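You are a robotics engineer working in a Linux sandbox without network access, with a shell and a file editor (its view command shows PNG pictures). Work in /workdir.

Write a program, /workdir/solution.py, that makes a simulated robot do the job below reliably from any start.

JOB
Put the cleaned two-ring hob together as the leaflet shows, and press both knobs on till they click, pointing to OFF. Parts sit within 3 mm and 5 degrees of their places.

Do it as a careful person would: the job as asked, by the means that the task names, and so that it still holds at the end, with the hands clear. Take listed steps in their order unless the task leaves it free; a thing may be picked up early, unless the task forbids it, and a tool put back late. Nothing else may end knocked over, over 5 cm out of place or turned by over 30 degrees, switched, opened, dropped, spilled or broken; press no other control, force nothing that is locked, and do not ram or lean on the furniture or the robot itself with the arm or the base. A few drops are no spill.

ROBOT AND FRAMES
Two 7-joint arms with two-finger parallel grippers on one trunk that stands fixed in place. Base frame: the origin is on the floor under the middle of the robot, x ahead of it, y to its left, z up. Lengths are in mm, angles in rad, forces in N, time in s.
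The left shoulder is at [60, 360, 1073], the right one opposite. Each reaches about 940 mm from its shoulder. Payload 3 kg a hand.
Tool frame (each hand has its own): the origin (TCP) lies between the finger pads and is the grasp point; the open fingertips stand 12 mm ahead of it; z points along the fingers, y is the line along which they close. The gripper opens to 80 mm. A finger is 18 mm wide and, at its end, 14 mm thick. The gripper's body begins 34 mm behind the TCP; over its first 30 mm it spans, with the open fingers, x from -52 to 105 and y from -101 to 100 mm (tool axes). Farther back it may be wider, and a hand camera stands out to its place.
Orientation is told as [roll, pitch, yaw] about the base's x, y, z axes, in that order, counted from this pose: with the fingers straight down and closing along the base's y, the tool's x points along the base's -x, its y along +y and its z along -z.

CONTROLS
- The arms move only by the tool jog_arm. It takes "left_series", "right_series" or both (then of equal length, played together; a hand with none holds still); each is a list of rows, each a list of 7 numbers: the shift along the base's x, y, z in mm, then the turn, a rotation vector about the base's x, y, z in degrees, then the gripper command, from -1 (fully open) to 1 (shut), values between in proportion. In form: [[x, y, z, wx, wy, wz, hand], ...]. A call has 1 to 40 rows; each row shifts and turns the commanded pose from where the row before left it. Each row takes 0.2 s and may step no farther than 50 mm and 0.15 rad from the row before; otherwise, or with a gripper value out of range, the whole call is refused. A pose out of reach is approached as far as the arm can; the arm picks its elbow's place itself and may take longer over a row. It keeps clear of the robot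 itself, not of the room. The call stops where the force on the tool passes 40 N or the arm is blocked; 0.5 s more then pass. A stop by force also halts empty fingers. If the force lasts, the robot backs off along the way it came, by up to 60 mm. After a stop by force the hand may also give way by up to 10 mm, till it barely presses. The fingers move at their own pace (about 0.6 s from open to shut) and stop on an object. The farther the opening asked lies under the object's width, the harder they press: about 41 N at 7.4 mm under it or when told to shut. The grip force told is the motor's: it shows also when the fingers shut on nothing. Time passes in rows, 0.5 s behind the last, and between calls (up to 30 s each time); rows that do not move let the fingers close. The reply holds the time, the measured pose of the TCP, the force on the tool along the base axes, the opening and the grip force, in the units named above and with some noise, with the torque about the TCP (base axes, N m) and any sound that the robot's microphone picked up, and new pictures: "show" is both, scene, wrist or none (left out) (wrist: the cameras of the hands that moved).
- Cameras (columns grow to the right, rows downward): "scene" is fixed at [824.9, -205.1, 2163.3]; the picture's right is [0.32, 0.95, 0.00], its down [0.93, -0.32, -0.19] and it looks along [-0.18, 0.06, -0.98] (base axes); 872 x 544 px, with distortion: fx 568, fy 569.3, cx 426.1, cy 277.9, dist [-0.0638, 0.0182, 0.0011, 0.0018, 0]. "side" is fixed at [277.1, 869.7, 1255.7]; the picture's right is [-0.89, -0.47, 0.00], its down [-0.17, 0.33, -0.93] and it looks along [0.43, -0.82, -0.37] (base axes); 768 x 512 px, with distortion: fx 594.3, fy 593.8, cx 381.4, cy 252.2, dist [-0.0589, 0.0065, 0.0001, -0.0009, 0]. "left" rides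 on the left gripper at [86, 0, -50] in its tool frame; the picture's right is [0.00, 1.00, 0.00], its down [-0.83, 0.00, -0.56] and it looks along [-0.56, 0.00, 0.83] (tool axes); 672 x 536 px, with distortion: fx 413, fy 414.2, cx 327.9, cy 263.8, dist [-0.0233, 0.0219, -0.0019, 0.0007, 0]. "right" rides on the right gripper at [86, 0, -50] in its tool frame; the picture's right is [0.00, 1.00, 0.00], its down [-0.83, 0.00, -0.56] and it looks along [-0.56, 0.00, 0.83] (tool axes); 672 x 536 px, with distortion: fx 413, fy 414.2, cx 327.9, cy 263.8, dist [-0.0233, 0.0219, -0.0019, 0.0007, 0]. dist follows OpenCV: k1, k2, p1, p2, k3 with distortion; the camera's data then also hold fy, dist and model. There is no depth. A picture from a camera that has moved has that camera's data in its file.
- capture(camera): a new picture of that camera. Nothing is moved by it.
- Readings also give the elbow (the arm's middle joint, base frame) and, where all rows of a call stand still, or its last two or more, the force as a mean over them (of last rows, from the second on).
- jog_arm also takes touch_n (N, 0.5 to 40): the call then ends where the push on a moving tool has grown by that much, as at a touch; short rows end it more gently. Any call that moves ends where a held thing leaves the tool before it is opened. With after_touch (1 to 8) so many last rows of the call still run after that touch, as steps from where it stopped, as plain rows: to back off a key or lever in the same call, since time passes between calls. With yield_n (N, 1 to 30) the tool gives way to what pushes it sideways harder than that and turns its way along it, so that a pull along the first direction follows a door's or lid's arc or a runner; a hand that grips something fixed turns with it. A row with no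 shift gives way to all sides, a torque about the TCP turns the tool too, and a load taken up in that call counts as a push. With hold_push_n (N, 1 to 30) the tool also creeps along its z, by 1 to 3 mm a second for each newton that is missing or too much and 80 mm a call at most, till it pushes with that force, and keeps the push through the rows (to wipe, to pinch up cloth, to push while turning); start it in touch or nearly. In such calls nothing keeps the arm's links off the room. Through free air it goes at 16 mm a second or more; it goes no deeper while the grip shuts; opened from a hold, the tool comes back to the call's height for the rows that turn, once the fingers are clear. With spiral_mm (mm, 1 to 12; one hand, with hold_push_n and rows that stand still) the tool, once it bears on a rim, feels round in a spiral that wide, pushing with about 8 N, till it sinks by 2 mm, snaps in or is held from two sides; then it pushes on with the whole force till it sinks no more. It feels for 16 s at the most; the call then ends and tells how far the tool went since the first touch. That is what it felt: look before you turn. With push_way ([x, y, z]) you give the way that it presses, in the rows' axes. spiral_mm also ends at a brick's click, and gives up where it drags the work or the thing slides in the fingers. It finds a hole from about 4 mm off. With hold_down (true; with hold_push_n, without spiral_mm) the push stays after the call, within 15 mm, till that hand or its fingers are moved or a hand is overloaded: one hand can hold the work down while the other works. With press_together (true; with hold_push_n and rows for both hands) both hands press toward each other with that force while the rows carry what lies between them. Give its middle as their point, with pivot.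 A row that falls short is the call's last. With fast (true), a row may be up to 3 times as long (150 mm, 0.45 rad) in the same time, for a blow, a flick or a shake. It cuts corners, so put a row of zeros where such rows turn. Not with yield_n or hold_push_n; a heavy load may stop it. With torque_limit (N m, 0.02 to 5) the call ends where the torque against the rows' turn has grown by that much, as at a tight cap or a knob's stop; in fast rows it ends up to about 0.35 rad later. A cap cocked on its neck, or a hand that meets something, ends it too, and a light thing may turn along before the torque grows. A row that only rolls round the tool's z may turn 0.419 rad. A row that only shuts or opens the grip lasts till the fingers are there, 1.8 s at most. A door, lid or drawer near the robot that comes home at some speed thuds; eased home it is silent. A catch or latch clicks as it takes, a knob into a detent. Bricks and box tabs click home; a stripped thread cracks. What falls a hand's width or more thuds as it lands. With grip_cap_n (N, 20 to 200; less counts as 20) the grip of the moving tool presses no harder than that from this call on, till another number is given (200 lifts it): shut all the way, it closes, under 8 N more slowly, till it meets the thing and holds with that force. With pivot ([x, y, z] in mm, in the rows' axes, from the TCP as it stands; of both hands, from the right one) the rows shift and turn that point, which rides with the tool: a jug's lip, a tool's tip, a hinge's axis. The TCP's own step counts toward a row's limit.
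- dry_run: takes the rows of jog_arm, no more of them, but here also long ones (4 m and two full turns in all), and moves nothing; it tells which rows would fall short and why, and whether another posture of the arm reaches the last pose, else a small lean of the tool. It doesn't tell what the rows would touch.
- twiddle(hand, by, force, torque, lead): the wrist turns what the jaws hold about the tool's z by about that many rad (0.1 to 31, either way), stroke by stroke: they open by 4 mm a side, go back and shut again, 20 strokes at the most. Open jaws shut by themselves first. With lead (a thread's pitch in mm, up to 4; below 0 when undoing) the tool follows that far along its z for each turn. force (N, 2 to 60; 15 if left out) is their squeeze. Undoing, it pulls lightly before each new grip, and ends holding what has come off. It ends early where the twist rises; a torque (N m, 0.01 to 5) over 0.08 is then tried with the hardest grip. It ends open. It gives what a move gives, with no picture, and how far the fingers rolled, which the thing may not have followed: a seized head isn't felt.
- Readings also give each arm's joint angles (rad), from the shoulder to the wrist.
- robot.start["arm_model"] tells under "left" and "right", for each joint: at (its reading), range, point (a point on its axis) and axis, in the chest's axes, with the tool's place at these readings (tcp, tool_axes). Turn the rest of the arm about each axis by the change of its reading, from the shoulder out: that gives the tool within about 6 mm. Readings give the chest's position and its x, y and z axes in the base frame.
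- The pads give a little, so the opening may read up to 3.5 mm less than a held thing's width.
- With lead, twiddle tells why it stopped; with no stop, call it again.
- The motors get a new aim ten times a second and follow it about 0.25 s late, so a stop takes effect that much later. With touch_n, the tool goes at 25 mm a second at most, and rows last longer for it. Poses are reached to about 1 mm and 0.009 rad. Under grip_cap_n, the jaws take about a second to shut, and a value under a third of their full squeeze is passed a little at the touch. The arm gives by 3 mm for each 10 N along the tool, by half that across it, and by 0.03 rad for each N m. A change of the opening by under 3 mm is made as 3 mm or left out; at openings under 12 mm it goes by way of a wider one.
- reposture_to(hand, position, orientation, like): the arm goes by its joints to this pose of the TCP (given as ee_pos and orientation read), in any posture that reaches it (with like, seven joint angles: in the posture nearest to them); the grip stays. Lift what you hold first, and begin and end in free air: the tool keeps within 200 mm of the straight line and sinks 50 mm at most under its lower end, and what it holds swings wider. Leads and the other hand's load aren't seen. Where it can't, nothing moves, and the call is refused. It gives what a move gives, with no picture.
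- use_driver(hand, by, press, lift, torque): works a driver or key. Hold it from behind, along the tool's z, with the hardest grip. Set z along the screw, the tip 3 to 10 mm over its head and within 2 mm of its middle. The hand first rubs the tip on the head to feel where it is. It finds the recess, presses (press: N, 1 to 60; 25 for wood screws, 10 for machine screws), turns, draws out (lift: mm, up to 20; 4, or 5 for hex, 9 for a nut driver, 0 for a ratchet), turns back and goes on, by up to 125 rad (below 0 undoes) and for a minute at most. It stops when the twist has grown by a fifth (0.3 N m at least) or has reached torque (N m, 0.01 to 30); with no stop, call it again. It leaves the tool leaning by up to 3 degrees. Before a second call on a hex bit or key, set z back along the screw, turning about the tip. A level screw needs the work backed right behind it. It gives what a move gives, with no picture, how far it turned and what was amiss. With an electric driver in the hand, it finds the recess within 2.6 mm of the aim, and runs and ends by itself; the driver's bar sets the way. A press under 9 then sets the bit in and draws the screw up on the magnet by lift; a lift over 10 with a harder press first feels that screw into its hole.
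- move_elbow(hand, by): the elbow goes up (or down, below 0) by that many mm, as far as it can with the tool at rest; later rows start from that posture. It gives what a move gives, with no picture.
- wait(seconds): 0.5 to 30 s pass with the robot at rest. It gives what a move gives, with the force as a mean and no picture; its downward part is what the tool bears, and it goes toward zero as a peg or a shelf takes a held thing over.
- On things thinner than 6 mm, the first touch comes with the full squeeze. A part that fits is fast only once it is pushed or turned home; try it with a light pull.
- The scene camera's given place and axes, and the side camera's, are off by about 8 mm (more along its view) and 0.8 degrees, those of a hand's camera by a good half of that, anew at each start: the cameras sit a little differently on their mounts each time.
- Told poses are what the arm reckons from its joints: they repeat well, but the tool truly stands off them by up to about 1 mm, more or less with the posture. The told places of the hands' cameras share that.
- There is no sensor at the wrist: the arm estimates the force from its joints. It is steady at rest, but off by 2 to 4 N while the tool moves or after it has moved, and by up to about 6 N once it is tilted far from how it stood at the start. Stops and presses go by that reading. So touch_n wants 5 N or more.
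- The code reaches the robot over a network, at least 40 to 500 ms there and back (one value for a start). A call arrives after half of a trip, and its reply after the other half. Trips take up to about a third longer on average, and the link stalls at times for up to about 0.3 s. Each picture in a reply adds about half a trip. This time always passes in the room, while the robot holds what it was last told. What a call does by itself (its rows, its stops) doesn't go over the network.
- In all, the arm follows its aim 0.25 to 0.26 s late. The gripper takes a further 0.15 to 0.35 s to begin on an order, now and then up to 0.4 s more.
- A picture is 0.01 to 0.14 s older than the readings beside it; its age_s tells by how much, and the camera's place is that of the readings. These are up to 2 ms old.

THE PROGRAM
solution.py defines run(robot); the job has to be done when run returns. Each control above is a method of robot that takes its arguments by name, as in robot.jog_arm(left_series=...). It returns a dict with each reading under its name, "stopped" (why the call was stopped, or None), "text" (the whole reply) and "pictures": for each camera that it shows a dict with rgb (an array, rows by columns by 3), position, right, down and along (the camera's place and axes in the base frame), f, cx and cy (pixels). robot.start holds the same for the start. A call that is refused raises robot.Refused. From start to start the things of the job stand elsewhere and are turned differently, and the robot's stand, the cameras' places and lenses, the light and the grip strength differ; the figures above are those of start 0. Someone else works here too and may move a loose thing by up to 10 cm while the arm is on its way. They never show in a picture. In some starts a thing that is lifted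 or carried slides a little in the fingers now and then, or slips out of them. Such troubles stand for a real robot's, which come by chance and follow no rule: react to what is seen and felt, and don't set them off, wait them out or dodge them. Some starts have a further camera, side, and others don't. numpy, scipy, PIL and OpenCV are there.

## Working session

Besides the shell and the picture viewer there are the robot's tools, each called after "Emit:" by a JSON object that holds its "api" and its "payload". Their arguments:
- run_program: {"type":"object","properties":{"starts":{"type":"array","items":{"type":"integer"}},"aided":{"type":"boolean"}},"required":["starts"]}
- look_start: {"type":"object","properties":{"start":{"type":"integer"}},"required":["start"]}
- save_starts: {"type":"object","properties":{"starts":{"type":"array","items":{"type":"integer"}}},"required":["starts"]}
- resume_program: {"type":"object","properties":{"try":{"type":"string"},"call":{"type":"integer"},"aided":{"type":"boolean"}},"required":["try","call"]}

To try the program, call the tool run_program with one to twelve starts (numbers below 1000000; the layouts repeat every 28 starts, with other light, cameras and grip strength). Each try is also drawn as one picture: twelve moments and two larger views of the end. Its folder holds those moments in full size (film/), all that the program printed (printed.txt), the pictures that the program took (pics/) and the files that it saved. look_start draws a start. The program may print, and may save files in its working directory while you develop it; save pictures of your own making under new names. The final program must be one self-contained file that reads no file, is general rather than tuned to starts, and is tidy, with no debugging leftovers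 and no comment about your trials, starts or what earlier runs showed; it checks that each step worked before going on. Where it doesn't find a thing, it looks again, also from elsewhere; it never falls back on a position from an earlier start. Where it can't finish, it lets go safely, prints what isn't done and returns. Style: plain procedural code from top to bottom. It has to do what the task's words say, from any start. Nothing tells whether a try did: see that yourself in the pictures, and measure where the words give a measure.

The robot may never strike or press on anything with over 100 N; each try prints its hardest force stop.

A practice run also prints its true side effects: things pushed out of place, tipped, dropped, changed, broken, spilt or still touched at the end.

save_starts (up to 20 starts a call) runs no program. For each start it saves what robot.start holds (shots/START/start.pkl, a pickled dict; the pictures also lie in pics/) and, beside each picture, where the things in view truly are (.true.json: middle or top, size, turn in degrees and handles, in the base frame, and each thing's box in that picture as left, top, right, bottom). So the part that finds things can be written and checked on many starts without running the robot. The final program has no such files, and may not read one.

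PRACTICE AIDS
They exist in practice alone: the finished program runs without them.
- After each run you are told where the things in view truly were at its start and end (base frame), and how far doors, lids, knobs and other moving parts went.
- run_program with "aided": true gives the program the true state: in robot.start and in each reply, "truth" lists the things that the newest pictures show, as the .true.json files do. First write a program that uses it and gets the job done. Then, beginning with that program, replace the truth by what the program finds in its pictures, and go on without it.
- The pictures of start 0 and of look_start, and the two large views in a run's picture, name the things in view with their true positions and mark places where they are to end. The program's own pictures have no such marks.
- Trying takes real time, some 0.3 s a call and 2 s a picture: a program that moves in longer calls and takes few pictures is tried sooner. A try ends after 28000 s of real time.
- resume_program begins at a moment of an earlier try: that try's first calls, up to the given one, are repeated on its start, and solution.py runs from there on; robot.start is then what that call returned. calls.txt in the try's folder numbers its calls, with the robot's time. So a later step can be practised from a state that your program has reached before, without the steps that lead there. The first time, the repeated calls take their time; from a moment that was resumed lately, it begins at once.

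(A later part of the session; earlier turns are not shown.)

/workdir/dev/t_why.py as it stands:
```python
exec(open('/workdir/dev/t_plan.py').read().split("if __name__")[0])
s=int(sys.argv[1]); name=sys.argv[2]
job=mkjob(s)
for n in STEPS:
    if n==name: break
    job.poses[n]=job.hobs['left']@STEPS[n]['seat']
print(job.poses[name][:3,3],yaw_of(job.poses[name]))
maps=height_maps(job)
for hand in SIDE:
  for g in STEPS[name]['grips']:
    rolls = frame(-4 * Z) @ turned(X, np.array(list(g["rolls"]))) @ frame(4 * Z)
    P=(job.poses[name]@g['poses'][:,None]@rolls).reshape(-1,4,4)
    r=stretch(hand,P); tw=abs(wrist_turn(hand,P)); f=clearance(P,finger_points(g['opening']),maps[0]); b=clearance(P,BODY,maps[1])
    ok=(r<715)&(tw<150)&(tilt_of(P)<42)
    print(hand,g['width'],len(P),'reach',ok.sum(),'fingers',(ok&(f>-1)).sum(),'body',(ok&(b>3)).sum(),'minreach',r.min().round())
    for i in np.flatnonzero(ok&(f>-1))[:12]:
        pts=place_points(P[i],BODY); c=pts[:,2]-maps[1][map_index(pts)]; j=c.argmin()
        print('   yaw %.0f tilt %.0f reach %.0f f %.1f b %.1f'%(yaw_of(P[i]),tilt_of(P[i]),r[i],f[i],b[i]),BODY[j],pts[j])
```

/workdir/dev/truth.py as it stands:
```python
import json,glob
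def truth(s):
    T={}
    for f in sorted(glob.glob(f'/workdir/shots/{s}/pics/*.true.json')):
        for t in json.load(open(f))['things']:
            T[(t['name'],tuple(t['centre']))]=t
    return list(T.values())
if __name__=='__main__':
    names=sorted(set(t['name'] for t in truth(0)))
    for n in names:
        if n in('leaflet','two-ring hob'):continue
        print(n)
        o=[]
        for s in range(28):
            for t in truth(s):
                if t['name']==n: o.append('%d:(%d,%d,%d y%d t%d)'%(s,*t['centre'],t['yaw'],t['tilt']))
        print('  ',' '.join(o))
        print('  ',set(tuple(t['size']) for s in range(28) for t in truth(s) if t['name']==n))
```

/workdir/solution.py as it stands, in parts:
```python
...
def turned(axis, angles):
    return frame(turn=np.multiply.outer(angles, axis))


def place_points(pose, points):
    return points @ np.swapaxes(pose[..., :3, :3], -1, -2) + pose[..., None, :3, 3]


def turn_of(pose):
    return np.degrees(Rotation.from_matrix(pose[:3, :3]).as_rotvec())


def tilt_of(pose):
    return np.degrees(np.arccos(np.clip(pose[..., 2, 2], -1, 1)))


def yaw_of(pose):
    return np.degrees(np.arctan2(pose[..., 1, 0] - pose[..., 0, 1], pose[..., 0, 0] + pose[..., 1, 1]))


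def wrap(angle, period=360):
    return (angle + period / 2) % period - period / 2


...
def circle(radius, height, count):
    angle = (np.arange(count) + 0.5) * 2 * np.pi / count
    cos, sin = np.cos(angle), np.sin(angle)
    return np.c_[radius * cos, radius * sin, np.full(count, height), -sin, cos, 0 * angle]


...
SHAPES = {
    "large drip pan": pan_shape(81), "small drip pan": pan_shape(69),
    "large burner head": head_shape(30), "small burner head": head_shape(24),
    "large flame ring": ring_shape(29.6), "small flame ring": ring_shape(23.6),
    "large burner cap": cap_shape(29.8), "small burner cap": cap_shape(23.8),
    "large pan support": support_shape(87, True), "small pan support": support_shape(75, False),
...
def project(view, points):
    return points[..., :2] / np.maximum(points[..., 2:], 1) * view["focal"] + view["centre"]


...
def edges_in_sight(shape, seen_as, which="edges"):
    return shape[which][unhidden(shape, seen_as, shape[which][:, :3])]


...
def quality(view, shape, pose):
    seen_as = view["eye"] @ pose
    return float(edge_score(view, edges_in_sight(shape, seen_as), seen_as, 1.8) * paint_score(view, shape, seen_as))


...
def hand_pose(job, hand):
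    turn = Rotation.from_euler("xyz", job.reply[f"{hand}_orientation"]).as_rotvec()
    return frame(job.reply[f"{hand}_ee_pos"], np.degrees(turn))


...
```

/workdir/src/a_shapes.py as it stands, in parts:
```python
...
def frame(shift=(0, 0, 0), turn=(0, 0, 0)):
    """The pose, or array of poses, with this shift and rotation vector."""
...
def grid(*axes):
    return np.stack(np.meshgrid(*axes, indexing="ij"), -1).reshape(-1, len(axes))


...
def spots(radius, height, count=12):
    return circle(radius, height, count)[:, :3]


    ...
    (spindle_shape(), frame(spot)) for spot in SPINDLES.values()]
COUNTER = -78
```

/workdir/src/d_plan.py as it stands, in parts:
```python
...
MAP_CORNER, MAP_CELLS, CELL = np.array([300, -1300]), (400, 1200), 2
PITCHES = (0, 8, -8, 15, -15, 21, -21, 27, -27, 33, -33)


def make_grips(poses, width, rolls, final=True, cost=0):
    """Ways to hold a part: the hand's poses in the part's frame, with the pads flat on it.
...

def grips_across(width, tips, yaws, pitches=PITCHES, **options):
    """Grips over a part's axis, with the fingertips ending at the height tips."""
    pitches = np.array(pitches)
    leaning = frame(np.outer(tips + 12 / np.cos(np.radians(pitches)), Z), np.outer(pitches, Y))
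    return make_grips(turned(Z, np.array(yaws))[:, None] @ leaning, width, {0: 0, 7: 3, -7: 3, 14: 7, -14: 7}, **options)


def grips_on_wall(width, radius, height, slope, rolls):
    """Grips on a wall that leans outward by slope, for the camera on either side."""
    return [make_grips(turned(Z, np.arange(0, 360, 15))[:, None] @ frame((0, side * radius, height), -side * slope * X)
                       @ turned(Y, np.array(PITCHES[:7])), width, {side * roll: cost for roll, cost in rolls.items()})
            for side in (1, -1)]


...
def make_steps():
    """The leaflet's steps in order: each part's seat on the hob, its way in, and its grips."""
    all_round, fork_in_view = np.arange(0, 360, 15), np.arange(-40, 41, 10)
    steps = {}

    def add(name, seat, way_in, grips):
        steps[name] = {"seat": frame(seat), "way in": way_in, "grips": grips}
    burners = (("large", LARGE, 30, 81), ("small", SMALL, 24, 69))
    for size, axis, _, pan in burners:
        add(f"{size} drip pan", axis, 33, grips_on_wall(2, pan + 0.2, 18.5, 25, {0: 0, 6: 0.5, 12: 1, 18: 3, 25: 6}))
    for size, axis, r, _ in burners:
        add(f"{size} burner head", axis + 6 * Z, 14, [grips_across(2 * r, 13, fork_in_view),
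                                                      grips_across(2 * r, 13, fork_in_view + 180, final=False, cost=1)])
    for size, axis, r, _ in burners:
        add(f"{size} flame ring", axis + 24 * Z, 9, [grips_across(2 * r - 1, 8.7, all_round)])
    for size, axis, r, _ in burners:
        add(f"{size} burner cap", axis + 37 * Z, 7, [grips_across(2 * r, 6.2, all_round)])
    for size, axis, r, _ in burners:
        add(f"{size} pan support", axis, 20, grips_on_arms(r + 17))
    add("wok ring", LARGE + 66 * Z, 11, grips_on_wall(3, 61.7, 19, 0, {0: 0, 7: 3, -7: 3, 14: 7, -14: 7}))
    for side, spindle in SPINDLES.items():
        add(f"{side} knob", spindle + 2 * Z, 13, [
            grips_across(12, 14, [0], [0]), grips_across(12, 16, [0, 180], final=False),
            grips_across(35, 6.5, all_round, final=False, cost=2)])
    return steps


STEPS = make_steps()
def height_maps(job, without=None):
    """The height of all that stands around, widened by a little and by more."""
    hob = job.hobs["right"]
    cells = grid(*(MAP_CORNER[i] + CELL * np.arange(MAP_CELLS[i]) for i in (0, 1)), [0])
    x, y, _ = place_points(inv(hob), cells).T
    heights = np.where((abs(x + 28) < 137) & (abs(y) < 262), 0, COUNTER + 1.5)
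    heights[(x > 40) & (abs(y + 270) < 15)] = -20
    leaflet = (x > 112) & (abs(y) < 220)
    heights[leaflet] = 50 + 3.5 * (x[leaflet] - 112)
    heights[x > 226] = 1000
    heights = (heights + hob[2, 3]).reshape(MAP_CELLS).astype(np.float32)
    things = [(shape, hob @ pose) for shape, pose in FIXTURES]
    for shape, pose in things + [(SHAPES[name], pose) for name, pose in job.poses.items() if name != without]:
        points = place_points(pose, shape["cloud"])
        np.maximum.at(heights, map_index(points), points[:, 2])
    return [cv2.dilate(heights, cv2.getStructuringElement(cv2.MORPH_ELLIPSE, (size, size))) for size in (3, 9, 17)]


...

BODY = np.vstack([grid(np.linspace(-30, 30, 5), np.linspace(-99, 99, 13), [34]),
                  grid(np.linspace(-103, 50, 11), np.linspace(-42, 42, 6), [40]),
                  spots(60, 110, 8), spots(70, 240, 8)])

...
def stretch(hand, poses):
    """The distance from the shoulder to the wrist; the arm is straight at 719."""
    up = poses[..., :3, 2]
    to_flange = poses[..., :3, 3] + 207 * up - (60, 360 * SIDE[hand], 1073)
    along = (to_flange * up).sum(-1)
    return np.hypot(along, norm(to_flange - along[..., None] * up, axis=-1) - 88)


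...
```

View /tmp/a.png

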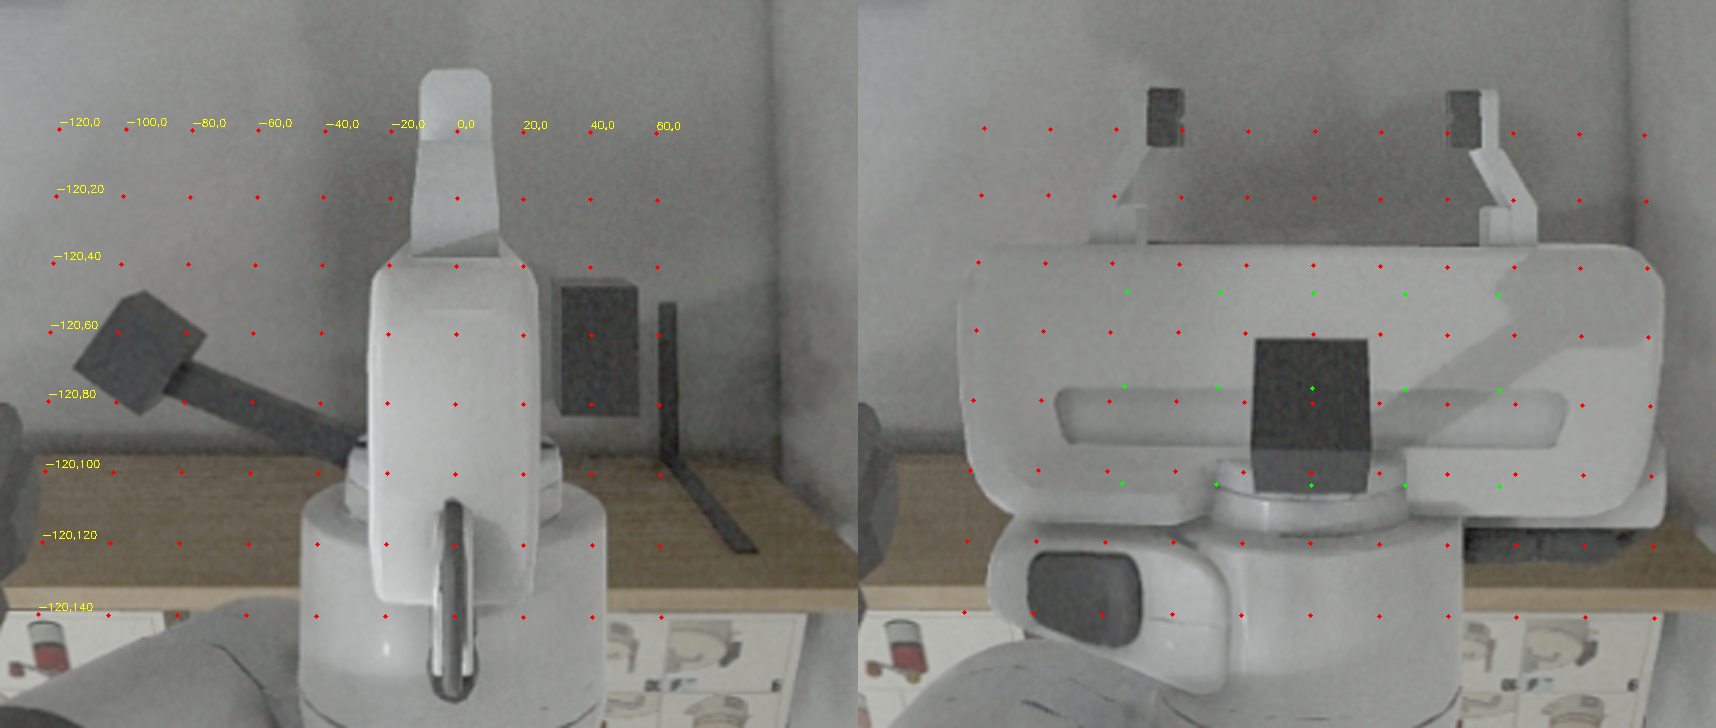

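```bash
cd /workdir && export OMP_NUM_THREADS=1 && python3 - <<'EOF'
import re
s=open('src/d_plan.py').read()
s=s.replace('''    pitches = np.array(pitches)
    leaning = frame(np.outer(tips + 12 / np.cos(np.radians(pitches)), Z), np.outer(pitches, Y))
''','''    pitches = np.array(pitches)
    leaning = frame(tips * Z, np.outer(pitches, Y)) @ frame(12 * Z - np.outer(5 * np.tan(np.radians(pitches)), X))
''')
s=s.replace('''    heights[x > 226] = 1000
''','')
s=s.replace('''    return [cv2.dilate(heights, cv2.getStructuringElement(cv2.MORPH_ELLIPSE, (size, size))) for size in (3, 9, 17)]''',
'''    return [np.where(x.reshape(MAP_CELLS) > WALL - margin, 2000,
                     cv2.dilate(heights, cv2.getStructuringElement(cv2.MORPH_ELLIPSE, (size, size))))
            for size, margin in ((3, 1), (9, 2), (17, 8))]''')
s=s.replace('''BODY = np.vstack([grid(np.linspace(-30, 30, 5), np.linspace(-99, 99, 13), [34]),
                  grid(np.linspace(-103, 50, 11), np.linspace(-42, 42, 6), [40]),
                  spots(60, 110, 8), spots(70, 240, 8)])''',
'''BODY = np.vstack([grid((-18, -6, 6, 18), np.linspace(-99, 99, 15), [34]), grid((-28, 28), (-102, 0, 102), (60, 110)),
                  grid((-92, -80), (-13, 0, 13), [47]), grid((-111, -65, -45), (-13, 13), [68]),
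                  grid((30, 41, 52), (-18, -6, 6, 18), [43]), grid([52], (-18, 18), [81]),
                  spots(48, 110, 8), spots(60, 240, 8)])''')
open('src/d_plan.py','w').write(s)
s=open('src/a_shapes.py').read()
s=s.replace("COUNTER = -78","COUNTER, WALL = -78, 221")
open('src/a_shapes.py','w').write(s)
EOF
(python3 dev/t_plan.py 0 1 2 3 4 5 6 7 8 9 10 11 12 13 > /tmp/p1.txt &  python3 dev/t_plan.py 14 15 16 17 18 19 20 21 22 23 24 25 26 27 > /tmp/p2.txt; wait); cat /tmp/p1.txt /tmp/p2.txt
```

```text
0 2s lpan:l y12 t13 r12>y-15 | span:r y-45 t19 r6>y-0 | shead:l y-63 t0 r0>y-0 @648,0,898 | wring:r y19 t21 r0>y-0 | lknob:l y22 t8 r0>y-30 @594,150,898 | rknob:r y1 t0 r0>y150 @594,-180,898
1 2s lpan:l y12 t13 r12>y-15 | span:r y-45 t19 r6>y-0 | shead:l y-112 t33 r0>y-30 | lknob:l y9 t15 r0>y-75 @594,210,898
2 2s lpan:l y45 t13 r12>y-15 | span:r y-45 t13 r12>y-0 | shead:l y-1 t34 r7>y-40 | lknob:l y18 t21 r0>y0 @594,-120,898 | rknob:r y-6 t0 r0>y150 @594,-180,898
3 2s lpan:l y45 t19 r6>y-15 | span:r y-44 t19 r6>y-0 | shead:l y-79 t0 r0>y-0 @648,0,898 | wring:r y19 t15 r0>y-0 | lknob:l y3 t8 r0>y-75 @594,210,898
4 2s lpan:l y1 t13 r12>y-15 | span:r y-45 t13 r12>y-0 | shead:l y43 t33 r0>y-40 | rknob:r y-6 t8 r0>y150 @594,-180,898
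5 2s lpan:l y43 t13 r12>y-15 | span:r y-15 t19 r6>y-0 | NOPICK large burner head [ 547.79 -621.15] | shead:l y117 t27 r0>y-30 | wring:r y26 t21 r0>y-0 | lknob:l y7 t27 r0>y15 @594,-180,898 | rknob:r y49 t0 r0>y150 @594,-180,898
6 2s lpan:l y45 t13 r12>y-15 | span:r y-45 t19 r6>y-0 | shead:l y-154 t27 r0>y-20 | lknob:l y9 t33 r0>y-90 @594,210,898
7 2s lpan:l y44 t13 r12>y-15 | span:r y-33 t19 r6>y-0 | shead:l y-155 t0 r0>y40 @675,0,898 | wring:r y-66 t21 r0>y0 | lknob:l y4 t15 r0>y30 @594,180,898
8 2s lpan:l y14 t13 r12>y-15 | span:r y-45 t7 r18>y-0 | lhead:r y145 t15 r0>y-40 | shead:l y39 t0 r0>y0 @648,0,898 | sring:r y-10 t27 r0>y-0 | wring:r y10 t21 r0>y-0 | lknob:l y2 t33 r0>y-45 @594,-210,898
9 2s lpan:l y45 t19 r6>y-15 | span:r y-45 t13 r12>y-0 | shead:l y18 t0 r0>y0 @648,0,898 | lring:l y-0 t21 r0>y-0 | wring:r y16 t21 r0>y-0 | lknob:l y10 t33 r0>y-0 @621,390,822
10 2s lpan:l y45 t19 r6>y-15 | span:r y-46 t13 r12>y-0 | shead:l y-148 t0 r0>y-0 @621,210,898 | scap:r y-31 t15 r0>y0 | wring:r y14 t21 r0>y-0 | lknob:l y-10 t33 r0>y30 @594,210,898
11 2s lpan:l y45 t13 r12>y-15 | span:r y-45 t13 r12>y-0 | shead:l y67 t33 r0>y-30 | rknob:r y31 t0 r0>y150 @594,-180,898
12 2s lpan:l y45 t19 r6>y-15 | span:r y-45 t13 r12>y-0 | shead:l y30 t0 r0>y-10 @648,0,898 | lknob:l y16 t33 r0>y0 @594,-120,898
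13 2s lpan:l y45 t13 r12>y-15 | span:r y-15 t19 r6>y-0 | shead:l y-60 t0 r0>y-0 @648,0,898
14 3s lpan:l y45 t13 r12>y-15 | span:r y-45 t19 r6>y-0 | shead:l y30 t0 r0>y-10 @648,0,898 | lknob:l y-32 t8 r0>y-150 @621,390,822 | rknob:r y31 t0 r0>y150 @594,-180,898
15 2s lpan:l y44 t19 r6>y-0 | span:r y-16 t13 r12>y-0 | shead:l y-15 t33 r0>y-30 | wring:r y24 t15 r0>y0 | rknob:r y33 t0 r0>y150 @594,-180,898
16 2s lpan:l y45 t19 r6>y-15 | span:r y-20 t19 r6>y-0 | shead:l y12 t33 r0>y-40 | wring:r y34 t15 r0>y-0 | lknob:l y26 t15 r0>y-75 @594,210,898
17 2s lpan:l y16 t13 r12>y-15 | span:r y-21 t19 r6>y-0 | shead:l y-157 t27 r0>y-20 | lknob:l y-12 t8 r0>y60 @621,390,822 | rknob:r y32 t0 r0>y150 @594,-180,898
18 2s lpan:l y45 t19 r6>y-15 | span:r y-45 t19 r6>y-0 | shead:l y-112 t33 r0>y-30
19 2s lpan:l y45 t13 r12>y-15 | span:r y-45 t13 r12>y-0 | shead:l y67 t0 r0>y0 @621,210,898 | wring:r y33 t17 r7>y-0 | lknob:l y-12 t8 r0>y180 @621,390,822
20 2s lpan:l y45 t19 r6>y-15 | span:r y-43 t13 r12>y-0 | shead:l y-132 t0 r0>y-0 @648,0,898 | lknob:l y-15 t15 r0>y30 @594,120,898
21 2s lpan:l y15 t13 r12>y0 | span:r y-15 t13 r12>y-0 | shead:l y-15 t0 r0>y10 @648,0,898 | wring:r y38 t17 r7>y-0 | lknob:l y2 t21 r0>y-45 @594,-120,898
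22 2s lpan:l y15 t19 r6>y-15 | span:r y-45 t13 r12>y-0 | NOPICK large burner head [ 868.38 -746.19] | shead:l y-17 t33 r0>y-30 | lcap:l y11 t27 r0>y-0
23 1s lpan:l y49 t13 r12>y-15 | span:r y-45 t13 r12>y-0 | shead:l y40 t33 r0>y-40
24 2s lpan:l y45 t19 r6>y-15 | span:r y152 t19 r6>y165 | shead:l y-73 t33 r0>y-30 | lknob:l y-31 t8 r0>y30 @594,120,898
25 2s lpan:l y45 t13 r12>y-15 | span:r y-45 t19 r6>y-0 | shead:l y10 t34 r7>y-40 | lknob:l y3 t33 r0>y-15 @594,-180,898 | rknob:r y-65 t27 r0>y0 @594,-120,898
26 2s lpan:l y45 t13 r12>y-15 | span:r y-51 t19 r6>y-0 | shead:l y30 t0 r0>y-10 @648,0,898 | sring:r y-32 t15 r0>y-0 | lknob:l y-9 t15 r0>y0 @594,-120,898
27 2s lpan:l y2 t13 r12>y-15 | span:r y-47 t13 r12>y-0 | shead:l y6 t33 r0>y-30 | lcap:l y18 t21 r0>y-0 | lknob:l y3 t8 r0>y-60 @594,210,898 | rknob:r y17 t0 r0>y150 @594,-180,898
```

```bash
cd /workdir && export OMP_NUM_THREADS=1 && python3 - <<'EOF'
s=open('src/d_plan.py').read()
s=s.replace('''        add(f"{size} burner head", axis + 6 * Z, 14, [grips_across(2 * r, 13, fork_in_view),
                                                      grips_across(2 * r, 13, fork_in_view + 180, final=False, cost=1)])''',
'''        add(f"{size} burner head", axis + 6 * Z, 14, [
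            grips_across(2 * r, 13, fork_in_view), grips_across(2 * r, 13, fork_in_view + 180, final=False, cost=1),
            grips_across(2 * r, 13, (-50, 50, -130, 130), final=False, cost=3)])''')
s=s.replace("grips_across(12, 14, [0], [0]), ","grips_across(12, 14, [0, 180], [0]), ")
open('src/d_plan.py','w').write(s)
EOF
python3 dev/t_why.py 22 "large burner head" | grep -v "^left"; python3 dev/t_why.py 5 "large burner head" | grep -v "^left" | head -8; python3 dev/t_plan.py 22 2 14 25
```

```text
[ 868.38 -746.19  820.  ] 74.0
right 60 495 reach 1 fingers 0 body 1 minreach 712.0
right 60 495 reach 1 fingers 0 body 0 minreach 712.0
right 60 220 reach 2 fingers 0 body 1 minreach 709.0
[ 547.79 -621.15  804.  ] 104.0
right 60 495 reach 495 fingers 0 body 439 minreach 380.0
right 60 495 reach 495 fingers 0 body 402 minreach 380.0
right 60 220 reach 220 fingers 0 body 190 minreach 382.0
22 1s lpan:l y15 t19 r6>y-15 | span:r y-45 t13 r12>y-0 | NOPICK large burner head [ 868.38 -746.19] | shead:l y-17 t33 r0>y-30 | lcap:l y11 t27 r0>y-0
2 2s lpan:l y45 t13 r12>y-15 | span:r y-45 t13 r12>y-0 | shead:l y-1 t34 r7>y-40 | lknob:l y18 t21 r0>y0 @594,-120,898
14 2s lpan:l y45 t13 r12>y-15 | span:r y-45 t19 r6>y-0 | shead:l y30 t0 r0>y-10 @648,0,898
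25 2s lpan:l y45 t13 r12>y-15 | span:r y-45 t19 r6>y-0 | shead:l y10 t34 r7>y-40 | lknob:l y3 t33 r0>y-15 @594,-180,898 | rknob:r y-65 t27 r0>y0 @594,-120,898
```

```bash
cd /workdir && export OMP_NUM_THREADS=1 && python3 - <<'EOF'
s=open('src/d_plan.py').read()
s=s.replace('''def grips_across(width, tips, yaws, pitches=PITCHES, **options):
    """Grips over a part's axis, with the fingertips ending at the height tips."""''','''def grips_across(width, tips, yaws, pitches=PITCHES, middle=0, **options):
    """Grips over a part's middle (given along its x), with the fingertips ending at the height tips."""''')
s=s.replace('''    return make_grips(turned(Z, np.array(yaws))[:, None] @ leaning, width, {0: 0, 7: 3, -7: 3, 14: 7, -14: 7}, **options)''',
'''    return make_grips(frame(middle * X) @ turned(Z, np.array(yaws))[:, None] @ leaning, width, ROLLS, **options)''')
s=s.replace('''PITCHES = (0, 8, -8, 15, -15, 21, -21, 27, -27, 33, -33)
''','''PITCHES = (0, 8, -8, 15, -15, 21, -21, 27, -27, 33, -33)
ROLLS = {0: 0, 7: 3, -7: 3, 14: 7, -14: 7}
''')
s=s.replace("grips_on_wall(3, 61.7, 19, 0, {0: 0, 7: 3, -7: 3, 14: 7, -14: 7})","grips_on_wall(3, 61.7, 19, 0, ROLLS)")
s=s.replace('''            grips_across(2 * r, 13, (-50, 50, -130, 130), final=False, cost=3)])''','''            grips_across(2 * r, 13, (-50, 50, -130, 130), final=False, cost=3),
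            grips_across(2 * r + 10, 12, (-90, 90), middle=-5, final=False, cost=4)])''')
open('src/d_plan.py','w').write(s)
EOF
python3 dev/t_plan.py 22
cat > dev/hook.py <<'EOF'


# ================= dev hook
import pickle, time
np.set_printoptions(precision=1, suppress=True, linewidth=220)
DEV = {'n': 0, 'job': None, 'pic': None, 'truth': None, 'calls': 0}
def log(*a):
    with open('log.txt', 'a') as f: print(*a, file=f)
def ptxt(p):
    return '(%.1f,%.1f,%.1f y%.1f t%.1f)' % (*p[:3, 3], yaw_of(p), tilt_of(p))
def truth_txt(name, pose):
    T = [t for t in DEV['truth'] or [] if t['name'] == name or ('knob' in name and 'knob' in t['name'])]
    if not T: return ''
    c = (pose @ frame((-5 if 'head' in name else 0, 0, SHAPES[name]['height'] / 2)))[:3, 3]
    t = min(T, key=lambda t: norm(t['centre'] - c))
    return ' ERR %s dyaw %.0f ttilt %s' % (c - t['centre'], wrap(yaw_of(pose) - t['yaw'] - 90, SHAPES[name]['period']) if SHAPES[name]['period'] else 0, t['tilt'])
def save_overlay(view, items, text):
    p = view['pic']
    lens = np.array([[p["f"], 0, p["cx"]], [0, p["fy"], p["cy"]], [0, 0, 1]])
    im = cv2.undistort(p['rgb'], lens, np.array(p['dist']))[:, :, ::-1]; im = (255 * (im / 255.) ** .7).astype(np.uint8)
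    for sh, pose in items:
        for u in project(view, place_points(view['eye'] @ pose, edges_in_sight(sh, view['eye'] @ pose)[:, :3])):
            if abs(u).max() < 2000: cv2.circle(im, (int(u[0] * 8), int(u[1] * 8)), 7, (0, 0, 255), -1, cv2.LINE_AA, 3)
    cv2.putText(im, text, (3, 530), 0, .6, (0, 255, 255), 2)
    cv2.imwrite('o%03d.jpg' % view['n'], im)
class Proxy:
    def __init__(self, robot):
        self.r = robot; self.start = robot.start; self.Refused = robot.Refused
    def capture(self, **k):
        d = self.r.capture(**k); DEV['calls'] += 1
        DEV['pic'] = d['pictures'][k['camera']]; DEV['truth'] = d.get('truth'); DEV['hand'] = k['camera']
        return d
    def jog_arm(self, **k):
        d = self.r.jog_arm(**k); DEV['calls'] += 1
        h = 'left' if 'left_series' in k else 'right'
        opts = {a: b for a, b in k.items() if 'series' not in a}
        extra = [l for l in d['text'].splitlines() if l.startswith('heard')]
        if d['stopped'] or opts or extra:
            log('      #%d' % DEV['calls'], h[0], opts, np.array(d[h + '_ee_pos']), 'F', d[h + '_wrist_force'], 'gap', d[h + '_finger_gap'], (d['stopped'] or '')[:110], extra)
        return d
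    def __getattr__(self, name):
        f = getattr(self.r, name)
        def g(**k):
            DEV['calls'] += 1; d = f(**k); log('      #%d' % DEV['calls'], name, k, d['stopped']); return d
        return g
def wrap_fn(name):
    def deco(f):
        orig = globals()[name]
        globals()[name] = lambda *a, **k: f(orig, *a, **k)
    return deco
@wrap_fn('snapshot')
def _(orig, job, hand):
    v = orig(job, hand); DEV['n'] += 1; DEV['job'] = job
    v['pic'] = DEV['pic']; v['n'] = DEV['n']; DEV['view'] = v
    p = dict(DEV['pic']); p['rgb'] = cv2.imencode('.png', p['rgb'])[1]
    p.update(tool=v['tool'], gap=v['gap'], mount=job.mounts[hand], hand=hand, truth=DEV['truth'], hobs=dict(job.hobs), poses=dict(job.poses),
             held=job.held and (job.held[0], job.held[1], job.held[3]), seated=list(job.seated), call=DEV['calls'])
    pickle.dump(p, open('v%03d.pkl' % v['n'], 'wb'))
    return v
@wrap_fn('calibrate_hand')
def _(orig, job, hand):
    n0 = DEV['n']; m0 = job.mounts[hand]
    orig(job, hand)
    d = inv(m0) @ job.mounts[hand]
    log('calibrated', hand, 'hob', ptxt(job.hobs[hand]), 'mount change', d[:3, 3], turn_of(d), 'pics', n0 + 1, DEV['n'])
@wrap_fn('survey')
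def _(orig, job, wanted, near=None, *a, **k):
    n0 = DEV['n']; log('  survey', wanted if len(wanted) < 4 else len(wanted), near)
    before = dict(job.poses)
    try: orig(job, wanted, near, *a, **k)
    finally:
        log('  survey pics', n0 + 1, DEV['n'])
        for n in job.poses:
            if n in wanted or n not in before or norm((before[n] - job.poses[n])[:3, 3]) > 8: log('     ', n, ptxt(job.poses[n]))
def name_of(shape): return [n for n in SHAPES if SHAPES[n] is shape][0]
@wrap_fn('fit_lying')
def _(orig, view, shape, guess, *a, **k):
    s, p = orig(view, shape, guess, *a, **k)
    log('   look v%d q%.2f' % (view['n'], s), ptxt(p), 'moved', (p - guess)[:3, 3], truth_txt(name_of(shape), p))
    save_overlay(view, [(shape, p)], 'v%d look %s %.2f' % (view['n'], name_of(shape), s))
    return s, p
@wrap_fn('measure_hold')
def _(orig, job, *a, **k):
    hand, name, grips, hold = job.held
    try: return orig(job, *a, **k)
    finally:
        v = DEV['view']; p = job.poses[name]; s = quality(v, SHAPES[name], p); d = inv(v['tool'] @ inv(hold)) @ p
        log('   hold v%d q%.2f gap %.1f' % (v['n'], s, v['gap']), ptxt(p), 'change', d[:3, 3], turn_of(d), truth_txt(name, p))
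        save_overlay(v, [(SHAPES[name], p)], 'v%d hold %s %.2f' % (v['n'], name, s))
@wrap_fn('plan_pick')
def _(orig, job, name, *a, **k):
    r = orig(job, name, *a, **k)
    log('   pick plan', r and (r[0], ptxt(r[1]), r[2]['width'], r[2]['final'], 'reach %.0f' % stretch(r[0], r[1])))
    return r
@wrap_fn('lower_into')
def _(orig, job, hand, name, target, *a, **k):
    r = orig(job, hand, name, target, *a, **k)
    log('   lowered to', ptxt(target), 'miss', (hand_pose(job, hand) - target)[:3, 3], 'reach %.0f' % stretch(hand, target))
    return r
@wrap_fn('check_seat')
def _(orig, job, hand, name, *a, **k):
    r = orig(job, hand, name, *a, **k)
    log('   seat', r, ptxt(inv(job.hobs[hand] @ STEPS[name]['seat']) @ job.poses[name]))
    return r
@wrap_fn('install')
def _(orig, job, name, *a, **k):
    log('==', name, 'call', DEV['calls'], 't', job.reply['time'], 'cpu %.0f' % time.process_time())
    pickle.dump({k_: v for k_, v in vars(job).items() if k_ not in ('robot', 'reply')}, open('job%04d.pkl' % DEV['calls'], 'wb'))
    return orig(job, name, *a, **k)
_print = print
def print(*a, **k):
    if 'file' not in k: log('PRINT', *a)
    _print(*a, **k)
@wrap_fn('run')
def _(orig, robot):
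    orig(Proxy(robot))
    log('end call', DEV['calls'], 'cpu %.0f' % time.process_time())
EOF
cat > dev/mkd.sh <<'EOF'
#!/bin/sh
cd /workdir; cat src/[a-e]_*.py dev/hook.py "$@" > solution.py
EOF
chmod +x dev/mkd.sh; dev/mkd.sh
```

```text
22 2s lpan:l y15 t19 r6>y-15 | span:r y-45 t13 r12>y-0 | lhead:r y-18 t34 r7>y-60 @621,-210,898 | shead:l y-17 t33 r0>y-30 | lcap:l y11 t27 r0>y-0
```

Emit:
{"api": "run_program", "payload": {"starts": [2], "aided": true}}

```text
start 2: the program ran to its end; ended at 757 s after 265 calls; force stops 0; side effects: none; picture: runs/011_start2/film.png
truly, at the start (base frame, mm): large drip pan middle [851.0, 305.0, 832.0], turned -90.0 degrees; large burner head middle [597.0, -598.0, 836.0], turned -50.0 degrees; large flame ring middle [691.0, 455.0, 832.0], turned -90.0 degrees; large burner cap middle [789.0, 500.0, 830.0], turned -172.0 degrees; large pan support middle [654.0, 300.0, 861.0], turned -90.0 degrees; small drip pan middle [831.0, -455.0, 832.0], turned -90.0 degrees; small burner head middle [585.0, 471.0, 836.0], turned -49.0 degrees; small flame ring middle [691.0, -580.0, 832.0], turned -90.0 degrees; small burner cap middle [726.0, -655.0, 830.0], turned -90.0 degrees; small pan support middle [644.0, -450.0, 856.0], turned -90.0 degrees; wok ring middle [873.0, -624.0, 835.0], turned 53.0 degrees; two-ring hob knob middle [901.0, 492.0, 837.0], turned -72.0 degrees; two-ring hob knob middle [608.0, -741.0, 834.0], turned 84.0 degrees; leaflet middle [898.0, -80.0, 1090.0], turned -90.0 degrees; two-ring hob middle [701.0, -90.0, 875.0], turned -90.0 degrees
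truly, at the end (base frame, mm): large drip pan middle [730.0, 49.0, 907.0], turned -122.0 degrees; large burner head middle [724.0, 50.0, 917.0], turned -90.0 degrees; large flame ring middle [730.0, 50.0, 931.0], turned -90.0 degrees; large burner cap middle [730.0, 49.0, 942.0], turned -172.0 degrees; large pan support middle [654.0, 300.0, 861.0], turned -90.0 degrees; small drip pan middle [730.0, -215.0, 907.0], turned -46.0 degrees; small burner head middle [725.0, -215.0, 917.0], turned -90.0 degrees; small flame ring middle [731.0, -216.0, 931.0], turned -90.0 degrees; small burner cap middle [726.0, -655.0, 830.0], turned -90.0 degrees; small pan support middle [644.0, -450.0, 856.0], turned -90.0 degrees; wok ring middle [873.0, -624.0, 835.0], turned 53.0 degrees; two-ring hob knob middle [901.0, 492.0, 837.0], turned -72.0 degrees; two-ring hob knob middle [608.0, -741.0, 834.0], turned 84.0 degrees; drying mat middle [750.0, 370.0, 821.0], turned -90.0 degrees; drying mat middle [750.0, -535.0, 821.0], turned -90.0 degrees
truly, parts that move: top left dish cupboard drawer slides from 0 (shut) to 308 (open) mm: 0 at the start, 0 to 0 on the way, 0 at the end; top right dish cupboard drawer slides from 0 (shut) to 308 (open) mm: 0 at the start, 0 to 0 on the way, 0 at the end; left dish cupboard door turns from 0 (shut) to 108 (open) degrees: 0 at the start, 0 to 0 on the way, 0 at the end
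small burner head: the small burner head is not in the hand
large burner cap: the left hand did not get where it was to go (None)
large burner cap: the left hand did not get where it was to go (None)
large burner cap: no way to grip the large burner cap
large burner cap: no way to grip the large burner cap
large burner cap: the left hand did not get where it was to go (None)
large burner cap: no way to grip the large burner cap
large burner cap: no way to grip the large burner cap
large burner cap: no way to grip the large burner cap
Stopped: the large burner cap could not be put in its place
Not done: large burner cap, small burner cap, large pan support, small pan support, wok ring, left knob, right knob
```

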